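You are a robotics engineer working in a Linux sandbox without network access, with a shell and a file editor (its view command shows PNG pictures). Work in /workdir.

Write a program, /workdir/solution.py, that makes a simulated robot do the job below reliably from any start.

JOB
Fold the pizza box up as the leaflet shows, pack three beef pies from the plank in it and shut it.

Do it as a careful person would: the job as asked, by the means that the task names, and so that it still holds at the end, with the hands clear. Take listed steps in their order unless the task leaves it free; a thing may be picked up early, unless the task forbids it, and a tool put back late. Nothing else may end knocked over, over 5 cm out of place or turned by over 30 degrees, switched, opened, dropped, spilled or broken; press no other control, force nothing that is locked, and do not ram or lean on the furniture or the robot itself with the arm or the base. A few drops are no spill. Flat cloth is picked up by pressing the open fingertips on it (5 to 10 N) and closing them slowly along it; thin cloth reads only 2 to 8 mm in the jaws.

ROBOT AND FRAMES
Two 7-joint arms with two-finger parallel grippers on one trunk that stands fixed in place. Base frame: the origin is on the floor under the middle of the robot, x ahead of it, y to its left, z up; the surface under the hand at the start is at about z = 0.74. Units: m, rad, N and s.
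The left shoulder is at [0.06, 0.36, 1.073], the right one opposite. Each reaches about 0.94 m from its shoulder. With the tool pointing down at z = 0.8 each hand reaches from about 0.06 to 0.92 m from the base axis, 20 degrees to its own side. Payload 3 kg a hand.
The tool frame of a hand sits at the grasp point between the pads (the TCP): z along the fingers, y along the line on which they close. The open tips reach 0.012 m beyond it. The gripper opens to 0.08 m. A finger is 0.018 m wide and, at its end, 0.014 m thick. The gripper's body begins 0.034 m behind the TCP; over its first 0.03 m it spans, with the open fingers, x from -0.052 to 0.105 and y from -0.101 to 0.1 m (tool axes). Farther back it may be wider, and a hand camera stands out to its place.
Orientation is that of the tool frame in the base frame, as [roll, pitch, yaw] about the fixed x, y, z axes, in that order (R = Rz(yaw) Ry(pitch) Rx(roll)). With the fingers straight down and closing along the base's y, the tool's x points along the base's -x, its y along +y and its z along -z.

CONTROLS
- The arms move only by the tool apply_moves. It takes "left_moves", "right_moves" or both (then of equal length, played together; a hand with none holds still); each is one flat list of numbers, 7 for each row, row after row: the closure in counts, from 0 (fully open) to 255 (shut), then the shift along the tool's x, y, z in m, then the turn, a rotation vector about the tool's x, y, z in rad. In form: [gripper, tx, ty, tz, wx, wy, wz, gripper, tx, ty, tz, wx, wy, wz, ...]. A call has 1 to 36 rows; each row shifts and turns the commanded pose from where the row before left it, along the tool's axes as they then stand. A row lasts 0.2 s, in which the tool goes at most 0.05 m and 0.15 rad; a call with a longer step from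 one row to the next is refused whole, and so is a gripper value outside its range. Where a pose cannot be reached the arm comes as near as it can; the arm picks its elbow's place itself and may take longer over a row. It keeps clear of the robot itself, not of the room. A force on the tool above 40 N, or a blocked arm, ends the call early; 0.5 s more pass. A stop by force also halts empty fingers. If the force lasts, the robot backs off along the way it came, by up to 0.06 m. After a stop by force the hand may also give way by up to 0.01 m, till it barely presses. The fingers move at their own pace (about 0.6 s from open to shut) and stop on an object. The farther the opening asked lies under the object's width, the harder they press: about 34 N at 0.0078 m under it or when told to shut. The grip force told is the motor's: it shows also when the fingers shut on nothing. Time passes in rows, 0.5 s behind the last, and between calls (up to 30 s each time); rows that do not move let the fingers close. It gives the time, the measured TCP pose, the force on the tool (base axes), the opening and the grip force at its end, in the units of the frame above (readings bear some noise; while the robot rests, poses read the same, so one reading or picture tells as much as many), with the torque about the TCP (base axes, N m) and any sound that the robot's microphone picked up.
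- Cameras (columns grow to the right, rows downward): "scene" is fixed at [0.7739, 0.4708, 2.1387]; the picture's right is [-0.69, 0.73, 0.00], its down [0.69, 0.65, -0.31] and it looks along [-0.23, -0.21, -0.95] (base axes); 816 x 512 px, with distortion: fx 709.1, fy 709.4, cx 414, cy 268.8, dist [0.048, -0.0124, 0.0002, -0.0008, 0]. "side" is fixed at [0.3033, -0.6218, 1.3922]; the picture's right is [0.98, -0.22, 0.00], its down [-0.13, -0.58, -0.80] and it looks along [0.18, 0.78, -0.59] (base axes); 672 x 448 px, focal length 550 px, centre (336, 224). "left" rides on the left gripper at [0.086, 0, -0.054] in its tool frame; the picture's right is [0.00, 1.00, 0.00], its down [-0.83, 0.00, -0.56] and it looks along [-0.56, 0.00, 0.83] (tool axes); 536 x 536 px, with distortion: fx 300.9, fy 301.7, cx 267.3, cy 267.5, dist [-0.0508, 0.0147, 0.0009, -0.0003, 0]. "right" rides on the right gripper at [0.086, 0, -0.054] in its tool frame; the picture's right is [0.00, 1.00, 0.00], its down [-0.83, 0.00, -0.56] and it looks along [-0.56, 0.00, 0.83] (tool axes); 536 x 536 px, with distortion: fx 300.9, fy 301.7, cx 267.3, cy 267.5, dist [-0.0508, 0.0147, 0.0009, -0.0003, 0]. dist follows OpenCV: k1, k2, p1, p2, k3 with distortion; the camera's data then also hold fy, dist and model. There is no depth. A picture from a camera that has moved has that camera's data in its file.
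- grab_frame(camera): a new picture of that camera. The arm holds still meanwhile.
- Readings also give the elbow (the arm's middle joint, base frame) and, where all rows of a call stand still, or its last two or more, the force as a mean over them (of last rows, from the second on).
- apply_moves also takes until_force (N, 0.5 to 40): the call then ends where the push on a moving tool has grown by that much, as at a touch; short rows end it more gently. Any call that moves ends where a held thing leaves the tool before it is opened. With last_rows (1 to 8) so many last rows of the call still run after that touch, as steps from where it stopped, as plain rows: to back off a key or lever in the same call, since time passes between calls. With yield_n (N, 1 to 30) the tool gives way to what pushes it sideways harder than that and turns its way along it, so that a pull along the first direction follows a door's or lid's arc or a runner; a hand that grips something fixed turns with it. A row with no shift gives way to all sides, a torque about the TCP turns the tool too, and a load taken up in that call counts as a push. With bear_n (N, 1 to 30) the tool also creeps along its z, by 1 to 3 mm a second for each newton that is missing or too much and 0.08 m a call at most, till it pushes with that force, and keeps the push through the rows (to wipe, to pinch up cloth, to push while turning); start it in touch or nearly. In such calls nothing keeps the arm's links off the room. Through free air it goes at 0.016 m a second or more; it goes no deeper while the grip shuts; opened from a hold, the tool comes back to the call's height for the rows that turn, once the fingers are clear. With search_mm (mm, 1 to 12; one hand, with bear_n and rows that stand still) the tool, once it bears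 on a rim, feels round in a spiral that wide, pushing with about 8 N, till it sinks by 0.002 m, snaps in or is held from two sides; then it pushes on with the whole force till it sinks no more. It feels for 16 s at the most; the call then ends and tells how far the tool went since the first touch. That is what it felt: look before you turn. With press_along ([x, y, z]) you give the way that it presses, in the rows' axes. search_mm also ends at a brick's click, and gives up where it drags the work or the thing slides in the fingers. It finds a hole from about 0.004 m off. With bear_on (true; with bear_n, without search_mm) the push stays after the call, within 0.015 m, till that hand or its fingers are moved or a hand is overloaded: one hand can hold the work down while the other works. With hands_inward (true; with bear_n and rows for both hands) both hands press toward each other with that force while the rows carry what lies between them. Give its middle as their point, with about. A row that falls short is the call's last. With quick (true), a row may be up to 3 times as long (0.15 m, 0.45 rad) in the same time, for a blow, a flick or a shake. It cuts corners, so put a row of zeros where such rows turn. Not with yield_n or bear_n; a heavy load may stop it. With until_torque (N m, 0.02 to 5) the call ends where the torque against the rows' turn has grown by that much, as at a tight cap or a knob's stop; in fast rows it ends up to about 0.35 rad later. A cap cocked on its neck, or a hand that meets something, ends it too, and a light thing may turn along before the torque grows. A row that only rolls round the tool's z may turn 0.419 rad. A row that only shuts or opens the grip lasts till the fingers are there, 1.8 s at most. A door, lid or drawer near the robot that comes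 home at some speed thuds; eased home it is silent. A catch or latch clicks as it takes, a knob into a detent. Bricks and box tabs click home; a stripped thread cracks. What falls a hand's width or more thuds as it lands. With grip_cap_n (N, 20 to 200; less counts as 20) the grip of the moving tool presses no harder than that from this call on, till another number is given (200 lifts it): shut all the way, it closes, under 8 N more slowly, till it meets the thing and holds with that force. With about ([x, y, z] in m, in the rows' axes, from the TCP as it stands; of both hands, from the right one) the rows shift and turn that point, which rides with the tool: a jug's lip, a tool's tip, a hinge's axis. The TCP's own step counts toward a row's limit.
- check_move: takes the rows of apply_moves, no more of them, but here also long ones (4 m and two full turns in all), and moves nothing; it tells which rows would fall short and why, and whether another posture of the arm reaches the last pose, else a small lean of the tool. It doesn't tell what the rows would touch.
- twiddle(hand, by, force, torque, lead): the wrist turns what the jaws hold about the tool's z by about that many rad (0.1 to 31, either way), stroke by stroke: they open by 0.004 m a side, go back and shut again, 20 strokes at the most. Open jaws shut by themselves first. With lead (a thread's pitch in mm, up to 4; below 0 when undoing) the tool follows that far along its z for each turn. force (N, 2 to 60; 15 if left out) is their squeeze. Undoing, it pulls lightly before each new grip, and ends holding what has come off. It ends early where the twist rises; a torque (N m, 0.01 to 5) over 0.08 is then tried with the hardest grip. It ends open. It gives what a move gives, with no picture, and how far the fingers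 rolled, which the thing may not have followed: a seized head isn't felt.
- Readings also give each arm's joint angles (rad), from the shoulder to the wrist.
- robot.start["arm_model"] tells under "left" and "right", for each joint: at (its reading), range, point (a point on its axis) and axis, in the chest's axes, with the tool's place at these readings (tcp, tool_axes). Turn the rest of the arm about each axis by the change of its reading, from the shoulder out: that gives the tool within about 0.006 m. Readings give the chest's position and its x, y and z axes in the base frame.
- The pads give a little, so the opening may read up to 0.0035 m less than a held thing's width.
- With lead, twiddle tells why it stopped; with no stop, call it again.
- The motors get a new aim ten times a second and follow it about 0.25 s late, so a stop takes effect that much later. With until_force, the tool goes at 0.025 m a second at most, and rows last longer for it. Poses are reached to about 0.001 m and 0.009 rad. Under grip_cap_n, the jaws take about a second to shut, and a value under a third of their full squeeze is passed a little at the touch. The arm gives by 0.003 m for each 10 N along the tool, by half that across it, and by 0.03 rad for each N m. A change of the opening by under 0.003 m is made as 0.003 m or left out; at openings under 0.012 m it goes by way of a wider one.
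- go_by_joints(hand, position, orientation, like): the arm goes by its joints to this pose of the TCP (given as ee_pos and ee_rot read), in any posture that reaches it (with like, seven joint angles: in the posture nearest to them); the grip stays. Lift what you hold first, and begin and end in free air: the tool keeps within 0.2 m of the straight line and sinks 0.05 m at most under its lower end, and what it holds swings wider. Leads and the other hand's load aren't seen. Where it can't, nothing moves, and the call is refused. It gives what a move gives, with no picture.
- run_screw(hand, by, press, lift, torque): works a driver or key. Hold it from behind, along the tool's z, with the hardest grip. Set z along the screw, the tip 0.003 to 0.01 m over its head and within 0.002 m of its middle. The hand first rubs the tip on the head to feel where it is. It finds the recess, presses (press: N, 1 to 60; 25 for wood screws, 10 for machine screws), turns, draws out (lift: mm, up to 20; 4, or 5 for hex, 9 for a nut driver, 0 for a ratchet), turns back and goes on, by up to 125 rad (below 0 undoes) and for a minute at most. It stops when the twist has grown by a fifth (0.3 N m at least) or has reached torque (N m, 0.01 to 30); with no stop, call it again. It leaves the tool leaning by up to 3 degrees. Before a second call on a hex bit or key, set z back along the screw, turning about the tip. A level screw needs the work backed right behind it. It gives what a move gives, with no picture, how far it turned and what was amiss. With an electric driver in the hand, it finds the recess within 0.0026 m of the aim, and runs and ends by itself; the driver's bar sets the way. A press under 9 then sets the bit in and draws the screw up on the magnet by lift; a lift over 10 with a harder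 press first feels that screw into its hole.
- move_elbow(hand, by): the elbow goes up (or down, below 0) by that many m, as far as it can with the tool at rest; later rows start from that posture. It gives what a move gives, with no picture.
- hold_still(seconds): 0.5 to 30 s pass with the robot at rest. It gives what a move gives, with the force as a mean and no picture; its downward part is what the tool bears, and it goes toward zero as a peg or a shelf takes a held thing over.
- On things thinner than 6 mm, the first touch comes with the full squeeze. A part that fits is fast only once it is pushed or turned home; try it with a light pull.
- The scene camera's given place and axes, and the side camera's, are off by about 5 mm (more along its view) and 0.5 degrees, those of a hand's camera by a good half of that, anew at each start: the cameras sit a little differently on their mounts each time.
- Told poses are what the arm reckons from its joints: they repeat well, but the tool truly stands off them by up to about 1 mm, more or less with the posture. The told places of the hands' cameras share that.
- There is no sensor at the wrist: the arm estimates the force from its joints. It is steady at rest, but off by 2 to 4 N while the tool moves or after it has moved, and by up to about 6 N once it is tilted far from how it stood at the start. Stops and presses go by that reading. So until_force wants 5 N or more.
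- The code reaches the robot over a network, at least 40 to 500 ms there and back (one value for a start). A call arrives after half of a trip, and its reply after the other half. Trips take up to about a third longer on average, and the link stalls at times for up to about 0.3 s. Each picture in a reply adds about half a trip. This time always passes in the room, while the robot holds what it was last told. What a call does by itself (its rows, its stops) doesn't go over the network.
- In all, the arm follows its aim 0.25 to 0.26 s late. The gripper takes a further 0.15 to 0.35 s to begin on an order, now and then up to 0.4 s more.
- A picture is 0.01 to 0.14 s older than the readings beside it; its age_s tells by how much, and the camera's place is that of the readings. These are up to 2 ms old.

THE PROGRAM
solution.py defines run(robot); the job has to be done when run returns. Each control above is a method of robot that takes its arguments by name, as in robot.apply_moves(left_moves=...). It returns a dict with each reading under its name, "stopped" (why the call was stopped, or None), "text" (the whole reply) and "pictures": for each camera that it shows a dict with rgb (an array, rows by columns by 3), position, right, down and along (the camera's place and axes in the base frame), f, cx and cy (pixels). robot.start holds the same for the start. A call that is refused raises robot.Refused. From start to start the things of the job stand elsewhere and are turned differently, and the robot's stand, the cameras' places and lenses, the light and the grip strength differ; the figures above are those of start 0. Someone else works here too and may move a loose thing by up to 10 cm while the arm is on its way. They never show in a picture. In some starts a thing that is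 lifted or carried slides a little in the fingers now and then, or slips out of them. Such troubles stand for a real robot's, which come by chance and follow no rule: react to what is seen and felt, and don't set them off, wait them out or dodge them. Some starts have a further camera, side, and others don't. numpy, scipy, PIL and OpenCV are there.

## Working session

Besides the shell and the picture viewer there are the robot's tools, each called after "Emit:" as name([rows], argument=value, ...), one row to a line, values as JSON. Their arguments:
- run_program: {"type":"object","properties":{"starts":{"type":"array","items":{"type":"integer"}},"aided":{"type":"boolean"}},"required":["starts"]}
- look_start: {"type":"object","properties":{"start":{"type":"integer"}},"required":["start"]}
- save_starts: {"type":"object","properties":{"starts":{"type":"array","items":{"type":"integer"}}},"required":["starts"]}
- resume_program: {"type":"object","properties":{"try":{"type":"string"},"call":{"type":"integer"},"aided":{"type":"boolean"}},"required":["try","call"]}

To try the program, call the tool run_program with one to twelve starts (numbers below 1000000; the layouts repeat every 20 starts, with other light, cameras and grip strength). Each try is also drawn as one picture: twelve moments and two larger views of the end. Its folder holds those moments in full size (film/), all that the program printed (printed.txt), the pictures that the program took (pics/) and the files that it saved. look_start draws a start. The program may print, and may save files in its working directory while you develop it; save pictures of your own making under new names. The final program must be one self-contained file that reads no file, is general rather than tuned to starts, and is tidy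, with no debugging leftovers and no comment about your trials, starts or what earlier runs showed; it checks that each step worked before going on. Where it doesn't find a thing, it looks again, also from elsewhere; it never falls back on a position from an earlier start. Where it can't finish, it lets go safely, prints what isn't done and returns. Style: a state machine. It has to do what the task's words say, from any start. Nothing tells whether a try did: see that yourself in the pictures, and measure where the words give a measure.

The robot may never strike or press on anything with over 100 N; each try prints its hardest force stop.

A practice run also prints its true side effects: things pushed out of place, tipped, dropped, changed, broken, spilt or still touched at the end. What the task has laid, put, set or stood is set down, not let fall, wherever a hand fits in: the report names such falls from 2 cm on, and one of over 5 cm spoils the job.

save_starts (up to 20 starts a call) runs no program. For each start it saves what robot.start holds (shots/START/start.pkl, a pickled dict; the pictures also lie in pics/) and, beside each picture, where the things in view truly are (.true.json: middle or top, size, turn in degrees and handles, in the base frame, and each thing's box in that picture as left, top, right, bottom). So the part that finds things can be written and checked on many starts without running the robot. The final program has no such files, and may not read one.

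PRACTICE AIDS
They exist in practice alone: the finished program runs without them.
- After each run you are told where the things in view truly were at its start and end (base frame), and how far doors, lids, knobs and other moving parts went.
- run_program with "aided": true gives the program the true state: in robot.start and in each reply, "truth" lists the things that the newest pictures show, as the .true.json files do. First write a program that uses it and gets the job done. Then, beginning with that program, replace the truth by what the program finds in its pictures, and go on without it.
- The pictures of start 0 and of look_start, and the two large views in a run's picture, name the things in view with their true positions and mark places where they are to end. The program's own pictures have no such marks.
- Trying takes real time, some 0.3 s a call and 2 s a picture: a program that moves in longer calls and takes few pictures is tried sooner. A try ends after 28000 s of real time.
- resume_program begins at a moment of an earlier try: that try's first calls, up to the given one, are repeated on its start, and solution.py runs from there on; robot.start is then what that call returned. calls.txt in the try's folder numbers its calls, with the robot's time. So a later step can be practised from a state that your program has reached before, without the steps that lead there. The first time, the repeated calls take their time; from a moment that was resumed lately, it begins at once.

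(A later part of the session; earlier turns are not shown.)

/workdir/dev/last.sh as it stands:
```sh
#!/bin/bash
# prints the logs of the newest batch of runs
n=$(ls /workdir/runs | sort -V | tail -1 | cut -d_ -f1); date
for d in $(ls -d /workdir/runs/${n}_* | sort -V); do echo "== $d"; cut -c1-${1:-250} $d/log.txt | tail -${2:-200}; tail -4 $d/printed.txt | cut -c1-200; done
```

Emit:
run_program(starts=[15,11], aided=true)

```text
start 15: the program ran to its end; ended at 265 s after 159 calls; force stops 2, the hardest at 48 N; side effects: none; picture: runs/060_start15/film.png
truly, at the start (base frame, m): pizza box middle [0.387, 0.09, 0.741], turned -175.0 degrees; beef pie middle [0.513, 0.53, 0.766], turned -144.0 degrees; pizza box inside top [0.388, 0.088, 0.743], turned -175.0 degrees; beef pie middle [0.378, 0.388, 0.766], turned 136.0 degrees; beef pie middle [0.436, 0.467, 0.766], turned 176.0 degrees; plank middle [0.441, 0.463, 0.746], turned -44.0 degrees; pizza box left side middle [0.503, 0.101, 0.741], turned to 0.0 degrees (shut 90.0, open 0.0); pizza box left back ear middle [0.513, -0.019, 0.741], turned to 0.0 degrees (shut 90.0, open 0.0); pizza box left front ear middle [0.491, 0.222, 0.741], turned to -0.0 degrees (shut 90.0, open 0.0); pizza box back wall middle [0.398, -0.03, 0.741], turned to -0.0 degrees (shut 90.0, open 0.0); pizza box front wall middle [0.376, 0.21, 0.741], turned to -0.0 degrees (shut 90.0, open 0.0); pizza box wall top middle [0.374, 0.238, 0.741], turned to -0.0 degrees (shut 90.0, open 0.0); pizza box inner wall middle [0.371, 0.264, 0.741], turned to 0.0 degrees (shut 90.0, open 0.0); box leaflet middle [0.692, -0.086, 0.873], turned -95.0 degrees; pizza box right side middle [0.272, 0.079, 0.741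], turned to 0.0 degrees (shut 90.0, open 0.0); pizza box left lid wing middle [0.515, -0.139, 0.741], turned to 0.0 degrees (shut 90.0, open 0.0)
truly, at the end (base frame, m): pizza box middle [0.406, 0.002, 0.741], turned 180.0 degrees; beef pie middle [0.513, 0.53, 0.766], turned -144.0 degrees; pizza box inside top [0.406, 0.0, 0.743], turned 180.0 degrees; beef pie middle [0.378, 0.388, 0.766], turned 136.0 degrees; beef pie middle [0.436, 0.467, 0.766], turned 176.0 degrees; pizza box inner wall middle [0.406, 0.114, 0.791], turned to 78.0 degrees (shut 90.0, open 0.0); pizza box wall top middle [0.406, 0.135, 0.778], turned to 33.1 degrees (shut 90.0, open 0.0); pizza box right front ear middle [0.338, 0.096, 0.771], turned to 89.1 degrees (shut 90.0, open 0.0); pizza box front wall middle [0.406, 0.116, 0.758], turned to 43.0 degrees (shut 90.0, open 0.0); pizza box left front ear middle [0.474, 0.096, 0.771], turned to 87.2 degrees (shut 90.0, open 0.0); pizza box right side middle [0.309, 0.003, 0.765], turned to 78.3 degrees (shut 90.0, open 0.0); pizza box lid middle [0.404, -0.234, 0.742], turned to -0.0 degrees (shut 90.0, open 0.0); pizza box right lid wing middle [0.299, -0.237, 0.742], turned to 0.2 degrees (shut 90.0, open 0.0); pizza box lid flap middle [0.404, -0.345, 0.742], turned to 0.2 degrees (shut 90.0, open 0.0); pizza box left side middle [0.502, 0.001, 0.765], turned to 78.2 degrees (shut 90.0, open 0.0); pizza box right back ear middle [0.335, -0.09, 0.77], turned to 91.4 degrees (shut 90.0, open 0.0)
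truly, parts that move: pizza box left side turns from 90 (shut) to 0 (open) degrees: 0 at the start, 0 to 138.2 on the way, 78.2 at the end; pizza box left back ear turns from 90 (shut) to 0 (open) degrees: 0 at the start, -5.5 to 157.2 on the way, 91.1 at the end; pizza box left front ear turns from 90 (shut) to 0 (open) degrees: -0 at the start, -5.3 to 156.2 on the way, 87.2 at the end; pizza box back wall turns from 90 (shut) to 0 (open) degrees: -0 at the start, -0.9 to 1.3 on the way, 0 at the end; pizza box front wall turns from 90 (shut) to 0 (open) degrees: -0 at the start, -0.1 to 90.6 on the way, 43 at the end; pizza box wall top turns from 90 (shut) to 0 (open) degrees: -0 at the start, -0.3 to 60.4 on the way, 33.1 at the end; pizza box inner wall turns from 90 (shut) to 0 (open) degrees: 0 at the start, 0 to 134.7 on the way, 78 at the end; pizza box right side turns from 90 (shut) to 0 (open) degrees: 0 at the start, 0 to 137 on the way, 78.3 at the end
roll: stopped in row 9 (left hand): the force on the tool passed its limit at 48 N (the readings are from after the stop); the commanded pose is now the measured one
roll: stopped in row 9 (left hand): the force on the tool passed its limit at 46 N (the readings are from after the stop); the commanded pose is now the measured one

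start 11: the program ran to its end; ended at 294 s after 168 calls; force stops 2, the hardest at 47 N; side effects: none; picture: runs/060_start11/film.png
truly, at the start (base frame, m): pizza box middle [0.67, 0.062, 0.741], turned 142.0 degrees; beef pie middle [0.676, 0.449, 0.766], turned -50.0 degrees; pizza box inside top [0.669, 0.061, 0.743], turned 142.0 degrees; beef pie middle [0.578, 0.461, 0.766], turned -10.0 degrees; beef pie middle [0.774, 0.46, 0.766], turned -90.0 degrees; pizza box back wall middle [0.597, -0.033, 0.741], turned to -0.0 degrees (shut 90.0, open 0.0); pizza box right back ear middle [0.506, 0.038, 0.741], turned to 0.0 degrees (shut 90.0, open 0.0); pizza box left back ear middle [0.688, -0.103, 0.741], turned to 0.0 degrees (shut 90.0, open 0.0); pizza box lid middle [0.526, -0.124, 0.741], turned to 0.0 degrees (shut 90.0, open 0.0); pizza box right side middle [0.579, 0.133, 0.741], turned to 0.0 degrees (shut 90.0, open 0.0); pizza box left side middle [0.762, -0.008, 0.741], turned to 0.0 degrees (shut 90.0, open 0.0); pizza box right lid wing middle [0.44, -0.062, 0.741], turned to 0.0 degrees (shut 90.0, open 0.0); pizza box left lid wing middle [0.608, -0.192, 0.741], turned to 0.0 degrees (shut 90.0, open 0.0); pizza box front wall middle [0.744, 0.158, 0.741], turned to -0.0 degrees (shut 90.0, open 0.0); pizza box right front ear middle [0.654, 0.23, 0.741], turned to -0.0 degrees (shut 90.0, open 0.0); pizza box wall top middle [0.761, 0.18, 0.741], turned to -0.0 degrees (shut 90.0, open 0.0)
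truly, at the end (base frame, m): pizza box middle [0.56, -0.021, 0.741], turned -179.0 degrees; beef pie middle [0.676, 0.449, 0.766], turned -50.0 degrees; pizza box inside top [0.56, -0.022, 0.743], turned -179.0 degrees; beef pie middle [0.578, 0.461, 0.766], turned -10.0 degrees; beef pie middle [0.774, 0.46, 0.766], turned -90.0 degrees; pizza box inner wall middle [0.559, 0.092, 0.791], turned to 61.1 degrees (shut 90.0, open 0.0); pizza box wall top middle [0.558, 0.112, 0.776], turned to 48.1 degrees (shut 90.0, open 0.0); pizza box front wall middle [0.559, 0.094, 0.757], turned to 40.7 degrees (shut 90.0, open 0.0); pizza box right front ear middle [0.492, 0.072, 0.77], turned to 90.2 degrees (shut 90.0, open 0.0); pizza box left front ear middle [0.625, 0.075, 0.77], turned to 87.2 degrees (shut 90.0, open 0.0); pizza box left back ear middle [0.63, -0.113, 0.77], turned to 90.6 degrees (shut 90.0, open 0.0); pizza box right back ear middle [0.492, -0.114, 0.77], turned to 90.5 degrees (shut 90.0, open 0.0); pizza box back wall middle [0.561, -0.141, 0.742], turned to 0.0 degrees (shut 90.0, open 0.0); pizza box left side middle [0.655, -0.02, 0.765], turned to 80.5 degrees (shut 90.0, open 0.0); pizza box right side middle [0.464, -0.022, 0.765], turned to 79.9 degrees (shut 90.0, open 0.0); pizza box lid middle [0.562, -0.257, 0.742], turned to -0.0 degrees (shut 90.0, open 0.0)
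truly, parts that move: pizza box back wall turns from 90 (shut) to 0 (open) degrees: -0 at the start, -0.6 to 0.3 on the way, 0 at the end; pizza box right back ear turns from 90 (shut) to 0 (open) degrees: 0 at the start, -2.9 to 156.4 on the way, 90.5 at the end; pizza box left back ear turns from 90 (shut) to 0 (open) degrees: 0 at the start, -4.7 to 156.8 on the way, 90.6 at the end; pizza box lid turns from 90 (shut) to 0 (open) degrees: 0 at the start, -0.3 to 0.3 on the way, -0 at the end; pizza box right side turns from 90 (shut) to 0 (open) degrees: 0 at the start, 0 to 136.4 on the way, 79.9 at the end; pizza box left side turns from 90 (shut) to 0 (open) degrees: 0 at the start, 0 to 137.6 on the way, 80.5 at the end; pizza box right lid wing turns from 90 (shut) to 0 (open) degrees: 0 at the start, 0 to 0.2 on the way, 0.2 at the end; pizza box left lid wing turns from 90 (shut) to 0 (open) degrees: 0 at the start, 0 to 0.2 on the way, 0.2 at the end
roll: stopped in row 11 (left hand): the held thing left the tool; the commanded pose is now the measured one
roll: stopped in row 6 (left hand): the force on the tool passed its limit at 40 N (the readings are from after the stop); the commanded pose is now the measured one
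roll: stopped in row 10 (left hand): the force on the tool passed its limit at 47 N (the readings are from after the stop); the commanded pose is now the measured one
```

```bash
cd /workdir && dev/last.sh
```

```text
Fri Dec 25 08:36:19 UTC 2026
== /workdir/runs/060_start11
first         t=2 box 670 62 -37.7 
calib         t=15 box 670 62 -37.7 
find          t=18 box 670 62 -37.7 
feel          t=49 box 670 62 -37.7 
place         t=77 box 555 -19 0.3 
sides         t=110 box 556 -17 0.2 fS=81 nS=80 nFe=-1
back_ears     t=149 box 556 -17 0.2 fS=73 nS=73 fBe=91 nBe=90
front_ears    t=187 box 557 -17 0.3 fS=77 nS=76 fFe=91 nFe=91
front         t=217 box 558 -18 0.8 front=34 top=8 inner=31
STOP 241 roll_front/roll l[0 94 24] e[0 0 0] F[2 -1 -1] w12 elb 64 -43 inner=107 top=72
    stopped in row 11 (left hand): the held thing left the tool; the commanded pose is now the measured one
  TROUBLE stopped in row 11 (left hand): the held thing left the tool; the commanded pose 
roll          t=252 box 559 -20 0.6 fS=88 nS=88 front=90 top=70 inner=108
STOP 262 roll_front/roll l[0 127 61] e[0 0 0] F[3 1 4] w25 elb 57 -50 top=56 inner=68 front=48
    stopped in row 6 (left hand): the force on the tool passed its limit at 40 N (the readings are from after the 
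  TROUBLE stopped in row 6 (left hand): the force on the tool passed its limit at 40 N (th
roll          t=272 box 559 -20 0.8 fS=81 nS=80 front=48 top=48 inner=61
STOP 287 roll_front/roll l[1 84 62] e[0 0 0] F[1 0 5] w25 elb 53 -51 inner=67 top=55
    stopped in row 10 (left hand): the force on the tool passed its limit at 47 N (the readings are from after the
  TROUBLE stopped in row 10 (left hand): the force on the tool passed its limit at 47 N (t
roll: stopped in row 11 (left hand): the held thing left the tool; the commanded pose is now the measured one
roll: stopped in row 6 (left hand): the force on the tool passed its limit at 40 N (the readings are from after the stop); the commanded pose is now the measured one
roll: stopped in row 10 (left hand): the force on the tool passed its limit at 47 N (the readings are from after the stop); the commanded pose is now the measured one
== /workdir/runs/060_start15
first         t=3 box 387 90 5.2 
calib         t=16 box 387 90 5.2 
find          t=19 box 387 90 5.2 
feel          t=22 box 387 90 5.2 
place         t=39 box 408 -19 -0.2 
sides         t=69 box 409 -19 -0.0 fS=81 nS=80 fFe=-1
back_ears     t=108 box 409 -19 0.1 fS=73 nS=74 fBe=91 nBe=91
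front_ears    t=146 box 409 -19 -0.0 fS=76 nS=76 fFe=90 nFe=91
front         t=175 box 410 -21 0.8 front=35 top=4 inner=34
  NOTE t=212 heard: thud
roll          t=212 box 404 2 -0.3 fS=82 nS=81 fFe=88 nFe=88 front=52 top=31 inner=78
STOP 227 roll_front/roll l[1 84 63] e[0 0 0] F[-1 1 6] w25 elb 51 -16 inner=87 top=35 nFe=89
    stopped in row 9 (left hand): the force on the tool passed its limit at 48 N (the readings are from after the 
  TROUBLE stopped in row 9 (left hand): the force on the tool passed its limit at 48 N (th
roll          t=237 box 405 2 -0.3 nFe=89 front=41 top=33
STOP 252 roll_front/roll l[1 85 62] e[0 0 0] F[2 3 6] w25 elb 53 -20 inner=86 top=36 front=53 fBe=96
    stopped in row 9 (left hand): the force on the tool passed its limit at 46 N (the readings are from after the 
  TROUBLE stopped in row 9 (left hand): the force on the tool passed its limit at 46 N (th
roll          t=262 box 406 2 -0.3 fS=78 nS=78 front=43
  TROUBLE None
roll: stopped in row 9 (left hand): the force on the tool passed its limit at 48 N (the readings are from after the stop); the commanded pose is now the measured one
roll: stopped in row 9 (left hand): the force on the tool passed its limit at 46 N (the readings are from after the stop); the commanded pose is now the measured one
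```

```bash
cd /workdir; ls; wc -l src/*; cat src/a_head.py src/b_arms.py
```

```text
__pycache__
dev
pics
runs
shots
solution.py
src
start0
summ.py
   71 src/a_head.py
  156 src/b_arms.py
  389 src/e_fold.py
  203 src/f_job.py
   88 src/x_truth.py
  907 total
"""Fold a pizza box as its leaflet shows, pack three pies in it and shut it.

Lengths are in mm and angles in degrees. The box frame has its origin on the table under the middle of the
box's floor, u across the box (away from the robot), v toward the front wall and z up.
"""
import cv2
import numpy as np
from scipy.spatial.transform import Rotation

HANDS = ('left', 'right')
SHOULDER = {'left': (60.0, 360.0), 'right': (60.0, -360.0)}
TABLE_Z = 740.0
UP = np.array([0.0, 0.0, 1.0])
TIP = 12.0              # the fingertips reach this far beyond the TCP
FINGER_HALF = 9.0       # half the width of a finger
FINGER_THICK = 14.0

CARD = 3.0
SIDE_HINGE, SIDE_DEPTH = 91.5, 47.5
EAR_HINGE = 93.2
WALL_HINGE, WALL_HEIGHT = 96.5, 48.3
TOP_WIDTH, INNER_DEPTH = 6.7, 45.0
LID_LENGTH = 183.2
WING_HINGE, WING_DEPTH = 87.1, 38.0
FLAP_DEPTH = 37.5
FLAP_HINGE = WALL_HINGE + WALL_HEIGHT + LID_LENGTH
SIDE = {1: 'far', -1: 'near'}
END = {1: 'front', -1: 'back'}


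def vec(*values):
    return np.array(values, float)


def sin(angle):
    return np.sin(np.radians(angle))


def cos(angle):
    return np.cos(np.radians(angle))


def turn(rotation_vector):
    """The matrix of a rotation vector given in degrees."""
    return Rotation.from_rotvec(np.radians(rotation_vector)).as_matrix()


def tool(yaw, lean=(0, 0)):
    """Fingers down. At yaw 0 the camera is on the robot's side; the wrist leans toward (u, v) by `lean`."""
    return turn((-lean[1], lean[0], 0)) @ turn((0, 0, yaw)) @ np.diag([-1.0, 1.0, -1.0])


class Trouble(Exception):
    """A step could not go on as planned."""


class Frame:
    """A place and heading on the table."""

    def __init__(self, x=0.0, y=0.0, heading=0.0):
        self.origin = vec(x, y, TABLE_Z)
        self.heading = heading
        self.axes = turn((0, 0, heading))

    def to_base(self, points):
        return np.asarray(points, float) @ self.axes.T + self.origin

    def from_base(self, points):
        return (np.asarray(points, float) - self.origin) @ self.axes


class Arms:
    """Moves the hands through waypoints (place, orientation, opening) given in a frame on the table.

    A waypoint may leave out its last entries or hold None: these stay as they are.
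    """

    def __init__(self, robot):
        self.robot = robot
        self.reply = robot.start
        self.frame = Frame()
        self.clicks = 0
        self.aim = {hand: self.measured(hand) for hand in HANDS}
        self.opening = {hand: min(80.0, self.width(hand)) for hand in HANDS}
        self.trail = {hand: [] for hand in HANDS}       # the poses passed since the hand was last in free air

    def measured(self, hand):
        return (1000 * vec(*self.reply[hand + '_ee_pos']),
                Rotation.from_euler('xyz', self.reply[hand + '_ee_rot']).as_matrix())

    def place(self, hand):
        return self.frame.from_base(self.measured(hand)[0])

    def aimed(self, hand):
        place, axes = self.aim[hand]
        return self.frame.from_base(place), self.frame.axes.T @ axes

    def give(self, hand):
        """How far the hand is pushed off its aim."""
        return self.place(hand) - self.aimed(hand)[0]

    def width(self, hand):
        return 1000 * self.reply[hand + '_grip_width']

    def grip_force(self, hand):
        return self.reply[hand + '_gripper_force']

    def _take(self, reply):
        self.reply = reply
        heard = [line for line in reply['text'].splitlines() if 'heard' in line]
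        self.clicks += sum(line.count('click') for line in heard)

    def _filled(self, hand, way):
        (place, axes), opening, full = self.aim[hand], self.opening[hand], []
        for point in [way] if isinstance(way, tuple) else way:
            p, r, w = point + (None,) * (3 - len(point))
            place = place if p is None else self.frame.to_base(p)
            axes = axes if r is None else self.frame.axes @ r
            opening = opening if w is None else w
            full.append((place, axes, opening))
        return full

    def move(self, ways, step=40.0, swing=7.5):
        """Play the hands' ways together, in rows of at most `step` mm and `swing` degrees."""
        ways = {hand: self._filled(hand, way) for hand, way in ways.items()}
        poses = {hand: [self.aim[hand] + (self.opening[hand],)] for hand in ways}
        for index in range(max(map(len, ways.values()))):
            legs = {}
            for hand, way in ways.items():
                (p0, r0, _), (p1, r1, opening) = poses[hand][-1], way[min(index, len(way) - 1)]
                legs[hand] = p0, r0, p1 - p0, Rotation.from_matrix(r0.T @ r1).as_rotvec(degrees=True), opening
            size = max(max(np.linalg.norm(leg[2]) / step, np.linalg.norm(leg[3]) / swing) for leg in legs.values())
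            count = max(1, int(np.ceil(size - 1e-6)))
            for hand, (p0, r0, shift, spin, opening) in legs.items():
                poses[hand] += [(p0 + shift * k / count, r0 @ turn(spin * k / count), opening)
                                for k in range(1, count + 1)]
        for first in range(0, len(next(iter(poses.values()))) - 1, 36):
            self._play({hand: chain[first:first + 37] for hand, chain in poses.items()})

    def _play(self, chains):
        rows = {}
        for hand, chain in chains.items():
            rows[hand + '_moves'] = [
                float(value) for (p0, r0, _), (p1, r1, opening) in zip(chain, chain[1:])
                for value in (round(255 * (1 - opening / 80)), *(r0.T @ (p1 - p0) / 1000),
                              *Rotation.from_matrix(r0.T @ r1).as_rotvec())]
        self._take(self.robot.apply_moves(**rows))
        why = self.reply['stopped'] or ('out of reach' if 'out of reach' in self.reply['text'] else None)
        for hand, chain in chains.items():
            self.aim[hand] = self.measured(hand) if why else chain[-1][:2]
            reached = np.argmin([np.linalg.norm(pose[0] - self.aim[hand][0]) for pose in chain]) if why else len(chain) - 1
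            self.opening[hand] = chain[reached][2]
            self.trail[hand] += chain[:reached]
        if why:
            raise Trouble(why)

    def fly(self, ways, **pace):
        """Move through free air, and reckon on from where the hands arrive."""
        try:
            self.move(ways, **pace)
        finally:
            for hand in ways:
                self.trail[hand] = []
        for hand in ways:
            place, axes = self.measured(hand)
            astray = Rotation.from_matrix(axes.T @ self.aim[hand][1]).magnitude() > 0.015
            self.aim[hand] = place, axes if astray else self.aim[hand][1]

    def trust_heights(self):
        for hand, (place, axes) in self.aim.items():
            self.aim[hand] = vec(*place[:2], self.measured(hand)[0][2]), axes

    def back_out(self, distance=15):
        """Retrace the last bit of the hands' ways, to take the load off."""
        ways = {}
        for hand, trail in self.trail.items():
            far = [i for i, pose in enumerate(trail) if np.linalg.norm(pose[0] - self.aim[hand][0]) > distance]
            way = trail[far[-1] if far else 0:][::-1]
            if way:
                ways[hand] = [(self.frame.from_base(p), self.frame.axes.T @ r, w) for p, r, w in way]
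        if ways:
            self.fly(ways)

    def grip(self, hand, opening):
        self.move({hand: [(None, None, opening)] * 4})

    def wait(self, seconds):
        self._take(self.robot.hold_still(seconds=seconds))

    def elbow_aside(self, hand):
        reach = self.measured(hand)[0][:2] - SHOULDER[hand]
        elbow = 1000 * vec(*self.reply[hand + '_elbow'][:2]) - SHOULDER[hand]
        return abs(reach[0] * elbow[1] - reach[1] * elbow[0]) / np.linalg.norm(reach)

    def lift_elbows(self):
        """Bring back elbows that have swung aside, where they could meet the room."""
        for hand in HANDS:
            if self.elbow_aside(hand) > 70:
                self._take(self.robot.move_elbow(hand=hand, by=0.3))
                self.aim[hand] = self.measured(hand)
            if self.elbow_aside(hand) > 150 and self.place(hand)[2] > 200:
                place, axes = self.measured(hand)
                mirror, reach = (-1 if hand == 'left' else 1), place[:2] - SHOULDER[hand]
                bearing, yaw = np.arctan2(reach[1], reach[0]), np.arctan2(-axes[0, 1], axes[1, 1])
                like = [mirror * bearing, 0, 0, 2.3, 0, 0.9, mirror * (bearing - yaw)]
                try:
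                    self._take(self.robot.go_by_joints(hand=hand, position=list(place / 1000), like=like,
                                                       orientation=self.reply[hand + '_ee_rot']))
                except self.robot.Refused:
                    continue
                self.aim[hand] = self.measured(hand)

    def press(self, hand, u, v, axes, opening, depth, hover=110):
        """Set the fingertips on flat card and aim `depth` below it."""
        corners = [(x, y, TIP) for x in (-FINGER_HALF, FINGER_HALF)
                   for y in (-opening / 2 - FINGER_THICK, opening / 2 + FINGER_THICK)]
        touch = CARD - min((axes @ corner)[2] for corner in corners)
        self.fly({hand: [(vec(u, v, hover), axes, opening), (vec(u, v, touch + 8),), (vec(u, v, touch + 3),)]})
        self.move({hand: (vec(u, v, touch - depth),)}, step=2.5)
        if abs(self.give(hand)[2] - depth) > 3.5:
            raise Trouble('the fingertips did not come down on flat card')

    def rise(self, hand, height=110):
        place, _ = self.aimed(hand)
        self.fly({hand: [(place + 6 * UP,), (place + 14 * UP,), (vec(*place[:2], max(height, place[2] + 14)),)]})
```

```bash
cd /workdir; cat src/e_fold.py
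```

```text
class Crease:
    """A crease that lies on the table, with a flap of the given depth beyond it."""

    def __init__(self, hinge, outward, depth):
        self.hinge, self.outward, self.depth = vec(*hinge, 0), vec(*outward, 0), depth

    def tool(self, yaw, lean_out=0):
        return tool(yaw, lean_out * self.outward[:2])

    def finger(self, out, height, axes):
        """The waypoint that puts the fingers' lower edge, on the side that faces the crease, at this spot."""
        edge = vec(-FINGER_HALF * np.sign((axes.T @ self.outward)[0]), 0, TIP)
        return self.hinge + out * self.outward + height * UP - axes @ edge, axes

    def push_spot(self, angle, lead, below_rim=11):
        """Where that edge pushes the flap when it stands at `angle`; `lead` is how far it aims into the card."""
        s, c, half = sin(angle), cos(angle), CARD / 2
        if angle < 90:
            drop = np.interp(angle, (20, 60), (8, below_rim))
            return self.depth * c + half * s - lead, max(2.0, half + self.depth * s - half * c - drop)
        reach = self.depth - below_rim
        return reach * c + (half - lead) * s, half + reach * s - (half - lead) * c


def lid_point(back, lid, along, off=0.0):
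    """The point `along` the lid from its hinge and `off` its middle plane, inward, at these two crease angles."""
    def way(angle):
        return vec(0, -cos(angle), sin(angle))
    return vec(0, -WALL_HINGE, CARD / 2) + WALL_HEIGHT * way(back) + along * way(back + lid) + off * way(back + lid + 90)


def inner_wall_point(front, top, inner, along):
    """(v, z) of a point on the inner wall's outer face."""
    def way(angle):
        return vec(cos(angle), sin(angle))
    heading = front + top + inner
    return (vec(WALL_HINGE, CARD / 2) + WALL_HEIGHT * way(front) + TOP_WIDTH * way(front + top)
            + along * way(heading) + CARD / 2 * way(heading - 90))


class Folder:
    """The hand movements that fold the card. Creases spring back by about half, so most are bent too far."""

    SKIM = 0.6      # height of a fingertip that is to catch the edge of flat card

    def __init__(self, arms):
        self.arms = arms

    def slide(self, goal):
        """Cage two opposite corners of the flat card between the fingertips and slide it to `goal`."""
        arms, here = self.arms, self.arms.frame
        side, yaw = (1, 53) if here.heading > -12 else (-1, 127)
        corner = Crease((-70.5 * side, -FLAP_HINGE - FLAP_DEPTH), (-0.6 * side, -0.8), 0)

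        def cage(clear, height, frame=here):
            poses = {'left': (vec(side * (97.5 + 0.7 * clear), 166.5 + 0.7 * clear, TIP + height), tool(0), 0),
                     'right': corner.finger(clear - 13, height, corner.tool(yaw, -14)) + (36,)}
            return {hand: (here.from_base(frame.to_base(place)), here.axes.T @ frame.axes @ axes, opening)
                    for hand, (place, axes, opening) in poses.items()}

        def through(*poses):
            return {hand: [pose[hand] for pose in poses] for hand in HANDS}

        arms.fly(through(cage(10, 100), cage(10, 9), cage(10, 4), cage(10, 4)))
        arms.move(through(cage(10, 0.5), cage(10, 0.5)))
        if max(arms.give(hand)[2] for hand in HANDS) > 1.8:
            raise Trouble('a finger came down on the card')
        arms.move(through(cage(10, 1.6), cage(4, 1.6), cage(0, 1.6)))
        travel = max(np.linalg.norm(cage(0, 0, goal)[hand][0] - cage(0, 0)[hand][0]) for hand in HANDS)
        try:
            for share in np.r_[np.arange(12, travel, 36) / travel, 1]:
                arms.trust_heights()
                frame = Frame(*(here.origin + share * (goal.origin - here.origin))[:2],
                              here.heading + share * (goal.heading - here.heading))
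                arms.move(cage(0, 1.6, frame), step=6)
        finally:
            free = {hand: arms.aimed(hand)[0] + cage(10, 0.5, frame)[hand][0] - cage(0, 0, frame)[hand][0] for hand in HANDS}
            arms.fly({hand: [(place,), (place,), (place + 8 * UP,), (place + 50 * UP,)] for hand, place in free.items()})
        arms.frame = goal

    def buckle(self, creases, squeeze, top):
        """Squeeze the flat card between both hands and lift its edges, so that both flaps start to fold."""
        arms = self.arms
        axes = {hand: crease.tool(0, -6) for hand, crease in creases.items()}
        depth = next(iter(creases.values())).depth

        def through(spots):
            return {hand: [crease.finger(*spot, axes[hand]) + (40,) for spot in spots(hand)]
                    for hand, crease in creases.items()}

        def up_when_pushed(hand):
            return creases[hand].outward[0]

        arms.fly(through(lambda hand: [(depth + 8, 70), (depth + 6, 8), (depth + 6, 3), (depth + 6, 3)]))
        arms.move(through(lambda hand: [(depth + 4, self.SKIM)] * 2 + [
            (depth - inward, self.SKIM + rise - up_when_pushed(hand) * offset)
            for inward, rise, offset in ((-1, 0, 0), (1, 0, 0), (3, 0.2, 0.5), (4, 1.5, 1), (5, 3, 1))]))
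        give = {hand: arms.give(hand) for hand in creases}
        out = {hand: give[hand] @ crease.outward for hand, crease in creases.items()}
        mean_out = np.mean(list(out.values()))
        if not 2.5 < mean_out < 9.5:
            raise Trouble('the fingers did not meet both edges of the card')

        def arc(hand):
            for angle, share in ((5, .75), (7, .9), (10, 1), (10, 1), (13, 1), (13, 1), (17, 1), (21, .95),
                                 (21, .95), (26, .85), (33, .75), (top, .65)):
                scale = share * squeeze / mean_out
                radius = depth - 5 + out[hand] * (1 - scale)
                yield radius * cos(angle), self.SKIM + radius * sin(angle) - scale * give[hand][2]
            yield from ((depth * cos(top), depth * sin(top)), (depth * cos(25) + 3, depth * sin(25)), (depth + 8, 12))

        arms.move(through(arc))

    def lift_edge(self, hand, crease, yaw, top, bite=6.0):
        """Start a fold with one hand: press the finger against the card's edge and lift it by friction."""
        arms, depth, axes = self.arms, crease.depth, crease.tool(yaw, -4)

        def through(spots):
            return {hand: [crease.finger(*spot, axes) + (20,) for spot in spots]}

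        arms.fly(through([(depth + 6, 80), (depth + 6, 8), (depth + 6, 3), (depth + 6, 3)]))
        arms.move(through([(depth + 4, self.SKIM)] * 2 + [
            (depth - inward, self.SKIM + rise) for inward, rise in ((-1, 0), (1, 0), (3, 0), (bite - 1, .5), (bite, 2.5))]))
        radius = depth - bite
        arms.move(through([(radius * cos(a), self.SKIM + radius * sin(a)) for a in np.linspace(7, top, 9)]
                          + [(depth * cos(top), depth * sin(top)),
                             (depth * cos(top - 15) + 3, depth * sin(top - 15)), (depth + 7, 13)]))

    @staticmethod
    def bend_way(crease, start, top, lead, axes_at, count=None):
        angles = np.linspace(start, top, count or int((top - start) / 8) + 2)
        return [crease.finger(*crease.push_spot(a, np.interp(a, (start, start + 14), (min(1, lead), lead))), axes_at(a))
                for a in angles]

    @staticmethod
    def release_way(crease, top, axes_at):
        rest = 0.6 * top - 4
        angles = np.arange(top, rest - 25, -15)
        way = [crease.finger(*crease.push_spot(a, -3), axes_at(a)) for a in angles]
        return way + [(way[-1][0] + 6 * crease.outward,)]

    def fold_sides(self, angle):
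        """Bend both side walls far over at once; pushing at the same height, the hands back each other."""
        arms, top, sign = self.arms, 136, {'left': 1, 'right': -1}
        creases = {hand: Crease((s * SIDE_HINGE, 0), (s, 0), SIDE_DEPTH) for hand, s in sign.items()}
        stands = {hand: min(75, angle[SIDE[s] + ' side']) for hand, s in sign.items()}
        self.line_up(creases, 0)
        if min(stands.values()) < 10:
            self.buckle(creases, 11.7, 40)
            stands = {hand: max(a, 14) for hand, a in stands.items()}

        def lean(hand):
            return lambda a: creases[hand].tool(0, np.interp(a, (80, 125), (0, 25 if hand == 'left' else 16)))

        arms.fly({hand: crease.finger(SIDE_DEPTH + 7, crease.push_spot(stands[hand], 0)[1], tool(0)) + (40,)
                  for hand, crease in creases.items()})
        arms.move({hand: self.bend_way(crease, stands[hand], 85, 3, lean(hand), 11) + self.bend_way(crease, 60, top, 3, lean(hand), 13)[5:]
                   for hand, crease in creases.items()})
        arms.wait(7)
        arms.fly({hand: self.release_way(crease, top, lean(hand)) for hand, crease in creases.items()})
        self.fall_out(creases)

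    def line_up(self, creases, v, height=120):
        """Bring one hand behind the other, each over its flap."""
        self.arms.fly({hand: [(vec(crease.outward[0] * out, v + shift * (1 if hand == 'left' else -1), z), tool(0))
                              for out, shift, z in ((90, 130, height + 40), (140, 70, height + 20), (150, 20, height))]
                       for hand, crease in creases.items()})

    def fall_out(self, creases, height=110):
        ways = {}
        for hand, crease in creases.items():
            v = self.arms.aimed(hand)[0][1]
            u = crease.outward[0] * 152
            aside = 1 if hand == 'left' else -1
            ways[hand] = [(vec(u, v, self.arms.aimed(hand)[0][2] + 15), tool(0)), (vec(u, v, height),),
                          (vec(u * 0.92, v + 70 * aside, height + 20),), (vec(u * 0.6, v + 130 * aside, height + 40),)]
        self.arms.fly(ways)
        self.arms.lift_elbows()

    def fold_ears(self, end, sides):
        """Sweep the ears at one end inward, far over, while the other hand holds the card down at the other end.

        The finger rises with the ear, which hangs on a leaning wall; held low, the ear would snag on the floor.
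        """
        arms, top = self.arms, 160
        hand, holder = ('left', 'right') if end > 0 else ('right', 'left')
        arms.fly({hand: (vec(0, end * 190, 140), tool(0), 0), holder: (vec(0, -end * 175, 140), tool(end * 90), 80)})
        arms.press(holder, 0, -end * 175, tool(end * 90), 80, 9)
        for side in sides:
            axes = tool(0, (6 * side, 0))
            hinge = vec(side * 93, end * EAR_HINGE, 16) - axes @ (0, 0, TIP)

            def spot(angle, clear=0):
                along = vec(-side * sin(angle), end * cos(angle), 0)
                normal = vec(side * cos(angle), end * sin(angle), 0)
                radius = np.interp(angle, (0, 20, 45, 70, 90, 115, 150), (56, 58, 54, 48, 46, 46, 44))
                beside = CARD / 2 + 9 * abs(normal[0]) + 16 * abs(normal[1]) + clear
                return hinge + radius * along + beside * normal + 8 * sin(angle) * UP

            arms.fly({hand: [(vec(*spot(0, 16)[:2], 90), axes), (spot(0, 16),)]})
            arms.move({hand: [(spot(a),) for a in np.linspace(0, top, 16)]})
            arms.wait(4)
            arms.fly({hand: [(spot(a),) for a in np.linspace(top, 70, 6)] + [(vec(*spot(70)[:2], 90),)]})
        arms.fly({hand: (vec(0, end * 190, 120), tool(0))})
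        arms.rise(holder)

    def raise_front(self, start):
        arms = self.arms
        arms.fly({'left': (vec(0, 210, 140), tool(-90), 20), 'right': (vec(0, -90, 140), tool(0), 20)})
        arms.press('right', 0, -72, tool(0, (8, 0)), 20, 9)
        if start < 25:
            self.lift_edge('left', Crease((0, 147), (0, 1), 49), -90, 50, bite=5.5)
        wall = Crease((0, WALL_HINGE), (0, 1), 86)
        axes = wall.tool(-90, -4)

        def spot(angle):
            return wall.finger(wall.depth * cos(angle), max(2, CARD / 2 + wall.depth * sin(angle) - 13), axes)

        arms.fly({'left': [wall.finger(106, 15, axes), wall.finger(102.5, 2.5, axes)]})
        arms.move({'left': [spot(a) for a in np.arange(10, 101, 6)]})
        arms.wait(3)
        arms.fly({'left': [spot(a) for a in np.arange(90, 40, -12)] + [(vec(0, 190, 120),)]})
        arms.rise('right')

    def roll_front(self, angle):
        """Roll the inner wall over the front ears and press its tabs home; True if both were heard to click.

        The right hand bears on the back ears meanwhile: that holds the box and sets the side walls upright.
        """
        arms = self.arms

        def on_ears(height, opening):
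            return vec(0, -EAR_HINGE, height + TIP), tool(90), opening

        def leading(v, height):
            return vec(0, v + FINGER_THICK + 12.5, height + TIP), tool(0), 25

        def astride(opening, height):
            return [(vec(0, min(EAR_HINGE, 99 - opening / 2), height + TIP), None, opening)] * 3

        arms.fly({'left': (vec(0, 215, 140), tool(0), 25), 'right': on_ears(125, 80)})
        arms.fly({'right': [on_ears(100, 80), on_ears(54, 80)]})
        arms.move({'right': [on_ears(*spot) for spot in ((47, 80), (44, 74), (41, 68), (38, 62), (34, 62), (31, 62))
                             for _ in range(3)]})
        now = vec(angle['front'], angle['top'], angle['inner'])
        missing = max(0, 80 - now[1] - now[2])
        level = vec(90, now[1] + 0.35 * missing, now[2] + 0.65 * missing)
        arc = [inner_wall_point(*(now + k * (level - now)), 30) for k in (0, 0.2, 0.45, 0.75)]
        arms.fly({'left': [leading(arc[0][0] + 20, 110), leading(arc[0][0] + 12, arc[0][1])]})
        arms.move({'left': [leading(*spot) for spot in arc] + [leading(62, 58)]}, step=8)
        arms.move({'left': [leading(59, 50), leading(59, 32), leading(59, 26)]}, step=3)
        arms.move({'left': astride(28, 21) + astride(28, 16) + astride(28, 11)})
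        arms.rise('right')
        clicks = arms.clicks
        arms.move({'left': [pose for opening in (23, 18, 13, 9, 0, 0) for pose in astride(opening, 11)]})
        for height in (7, 3, 0, -2, -3.5):
            if arms.clicks < clicks + 2:
                arms.move({'left': [(vec(0, EAR_HINGE, height + TIP), None, 5)] * 3})
        arms.move({'left': [(vec(0, EAR_HINGE, 23), None, 30)] * 4})
        arms.fly({'left': (vec(0, EAR_HINGE, 120),)})
        return arms.clicks >= clicks + 2

    def fold_wings(self, angle):
        """Fold both wings just upright: their spring against the side walls is what keeps the lid shut."""
        arms, v = self.arms, -240
        sign = {'left': -1, 'right': 1}
        creases = {hand: Crease((s * WING_HINGE, v), (s, 0), WING_DEPTH) for hand, s in sign.items()}
        stands = {hand: angle[SIDE[s] + ' wing'] for hand, s in sign.items()}
        self.line_up(creases, v)
        if min(stands.values()) < 10:
            self.buckle(creases, 13.7, 45)
            stands = {hand: max(a, 16) for hand, a in stands.items()}
        ways = {'before': {}, 'fold': {}, 'after': {}}
        for hand, crease in creases.items():
            axes, start = crease.tool(0, 4), stands[hand]
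            spots = [crease.push_spot(a, np.interp(a, (start, start + 14), (1, 4))) for a in np.linspace(start, 62, 8)]
            ways['before'][hand] = crease.finger(WING_DEPTH + 6, spots[0][1], axes) + (40,)
            ways['fold'][hand] = [crease.finger(*spot, axes) for spot in spots + [(10, 20), (5, 17), (1, 14), (-2, 12), (-3, 12)]]
            ways['after'][hand] = [crease.finger(*spot, axes) for spot in ((3, 14), (12, 20), (24, 20), (WING_DEPTH + 6, 20))]
        arms.fly(ways['before'])
        arms.move(ways['fold'])
        arms.fly(ways['after'])
        self.fall_out(creases)

    def fold_flap(self, start):
        """Bend the flap right over, so that it rests a little past upright and slips in behind the front wall."""
        arms, top = self.arms, 168
        crease = Crease((0, -FLAP_HINGE), (0, -1), FLAP_DEPTH)
        arms.fly({'left': (vec(0, -120, 150), tool(-90), 80), 'right': (vec(0, -380, 140), tool(90), 20)})
        arms.press('left', 0, -180, tool(-90, (0, 6)), 80, 9)
        if start < 10:
            self.lift_edge('right', crease, 90, 48)
            start = 16
        axes = crease.tool(90, 6)
        out, height = crease.push_spot(start, 1)
        arms.fly({'right': [crease.finger(FLAP_DEPTH + 6, height + 1, axes), crease.finger(out + 3, height, axes)]})
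        arms.move({'right': self.bend_way(crease, start, top, 3, lambda a: axes)})
        arms.wait(6)
        arms.fly({'right': self.release_way(crease, top, lambda a: axes)})
        arms.rise('right', 120)
        arms.rise('left', 140)

    def hold_tray(self):
        self.arms.fly({'left': (vec(0, 30, 150), tool(-90), 80)})
        self.arms.press('left', 0, 30, tool(-90, (0, 11)), 80, 6)

    def start_lid(self, flap):
        """Take the lid by its flap and lift it until it no longer falls back flat."""
        arms, top = self.arms, 52

        def pinch(angle, flex=0.0):
            heading = angle + min(flap, 100) - flex
            return lid_point(angle, 0, LID_LENGTH) + 24 * vec(0, -cos(heading), sin(heading)), tool(0, (0, heading - 90))

        arms.fly({'right': (vec(0, -322, 120), tool(0), 36)})
        self.hold_tray()
        arms.fly({'right': [(pinch(0)[0] + (0, 5, 45), pinch(0)[1]), pinch(0)]})
        arms.grip('right', 0)
        if not 1 < arms.width('right') < 6:
            raise Trouble('the flap is not between the fingers')
        arms.move({'right': [pinch(a, min(a / 2, 8)) for a in np.linspace(3, top, 13)]})
        arms.wait(3)
        arms.move({'right': [pinch(a, 8 * (a - 24) / (top - 24)) for a in np.linspace(top, 24, 6)]})
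        arms.grip('right', 36)
        place, axes = arms.aimed('right')
        arms.fly({'right': [(place - 45 * axes[:, 2],), (vec(0, -320, 190), tool(0))]})
        arms.rise('left', 140)

    def raise_lid(self, start):
        """Push the lid up from behind until the back wall stands."""
        arms, lean, top = self.arms, 20, 104
        axes = tool(90, (0, -lean))

        def behind(angle, clear=0.0):
            inset = np.interp(angle, (10, 45), (11, 22))
            on_face = angle < 90 - lean
            bend = np.interp(angle, (20, 40), (0, 8)) + max(0, angle - 90)
            touch = lid_point(min(angle, 90), bend, LID_LENGTH - (0 if on_face else inset), -CARD / 2)
            return touch - (0, clear, 0) - axes @ (-FINGER_HALF, 0, TIP - (inset if on_face else 0)), axes, 0

        first = behind(start - 1, 14)[0]
        arms.fly({'right': (vec(0, first[1] - 30, first[2] + 110), axes, 0)})
        self.hold_tray()
        arms.fly({'right': [(first + (0, -20, 0),), (first,)]})
        arms.move({'right': [behind(a) for a in np.linspace(start, top, 20)]})
        arms.wait(6)
        arms.fly({'right': [behind(a, 4) for a in np.linspace(top, 40, 7)]})
        arms.fly({'right': [(arms.aimed('right')[0] + (0, -50, 20),), (vec(0, -340, 270), tool(30))]})
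        arms.rise('left', 140)

    def shut_lid(self, angle):
        """Hold both wings in and swing the lid down until they are well inside the side walls.

        The tray is drawn forward on the way: its drag on the table keeps the back wall upright.
        """
        arms, along, off, held, drag, end = self.arms, 150, 24, 83, 62, 77
        sign = {'left': -1, 'right': 1}
        back, lid = angle['back'], angle['lid']
        wings = {hand: angle[SIDE[s] + ' wing'] for hand, s in sign.items()}
        creases = {hand: Crease((0, 0), (s, 0), 0) for hand, s in sign.items()}

        def beside(hand, out, back, lid, wing=90, ahead=0.0, above=0.0):
            point = lid_point(back, lid, along, off - WING_DEPTH * (1 - sin(wing))) + (0, ahead, above)
            place, axes = creases[hand].finger(out, 0, creases[hand].tool(0, 14))
            return place + point, axes, 0

        def rim(wing):
            return WING_HINGE + CARD / 2 + WING_DEPTH * cos(wing)

        self.line_up(creases, lid_point(back, lid, along, off)[1], 260)
        arms.fly({hand: [beside(hand, 138, back, lid, above=60), beside(hand, rim(wing) + 8, back, lid, wing)]
                  for hand, wing in wings.items()})
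        arms.move({hand: [beside(hand, rim(w) - 3 - 3 * k / 8, back, lid, w) for k, w in enumerate(np.linspace(wing, 90, 9))]
                   + [beside(hand, held, back, lid)] for hand, wing in wings.items()})
        swing = ([(b, np.interp(b, (back, 90), (lid, 22)), 0) for b in np.linspace(back, 90, 10)[1:]]
                 + [(90, 22 + k, 7.5 * k) for k in range(1, 7)]
                 + [(90, l, np.interp(l, (28, 55, end), (45, drag - 3, drag))) for l in np.linspace(28, end, 16)[1:]])
        arms.move({hand: [beside(hand, held, b, l, ahead=ahead) for b, l, ahead in swing] for hand in HANDS})
        arms.move({hand: [beside(hand, out, 90, end, ahead=drag) for out in (86, 90, 96, 104, 115)] for hand in HANDS})
        self.fall_out(creases, 150)

    def press_lid(self):
        arms = self.arms
        arms.fly({'left': [(vec(0, 60, 170), tool(0), 40), (vec(0, 60, 115),)]})
        arms.move({'left': (vec(0, 60, 59.5),)}, step=4)
        arms.wait(4)
        arms.rise('left', 150)
```

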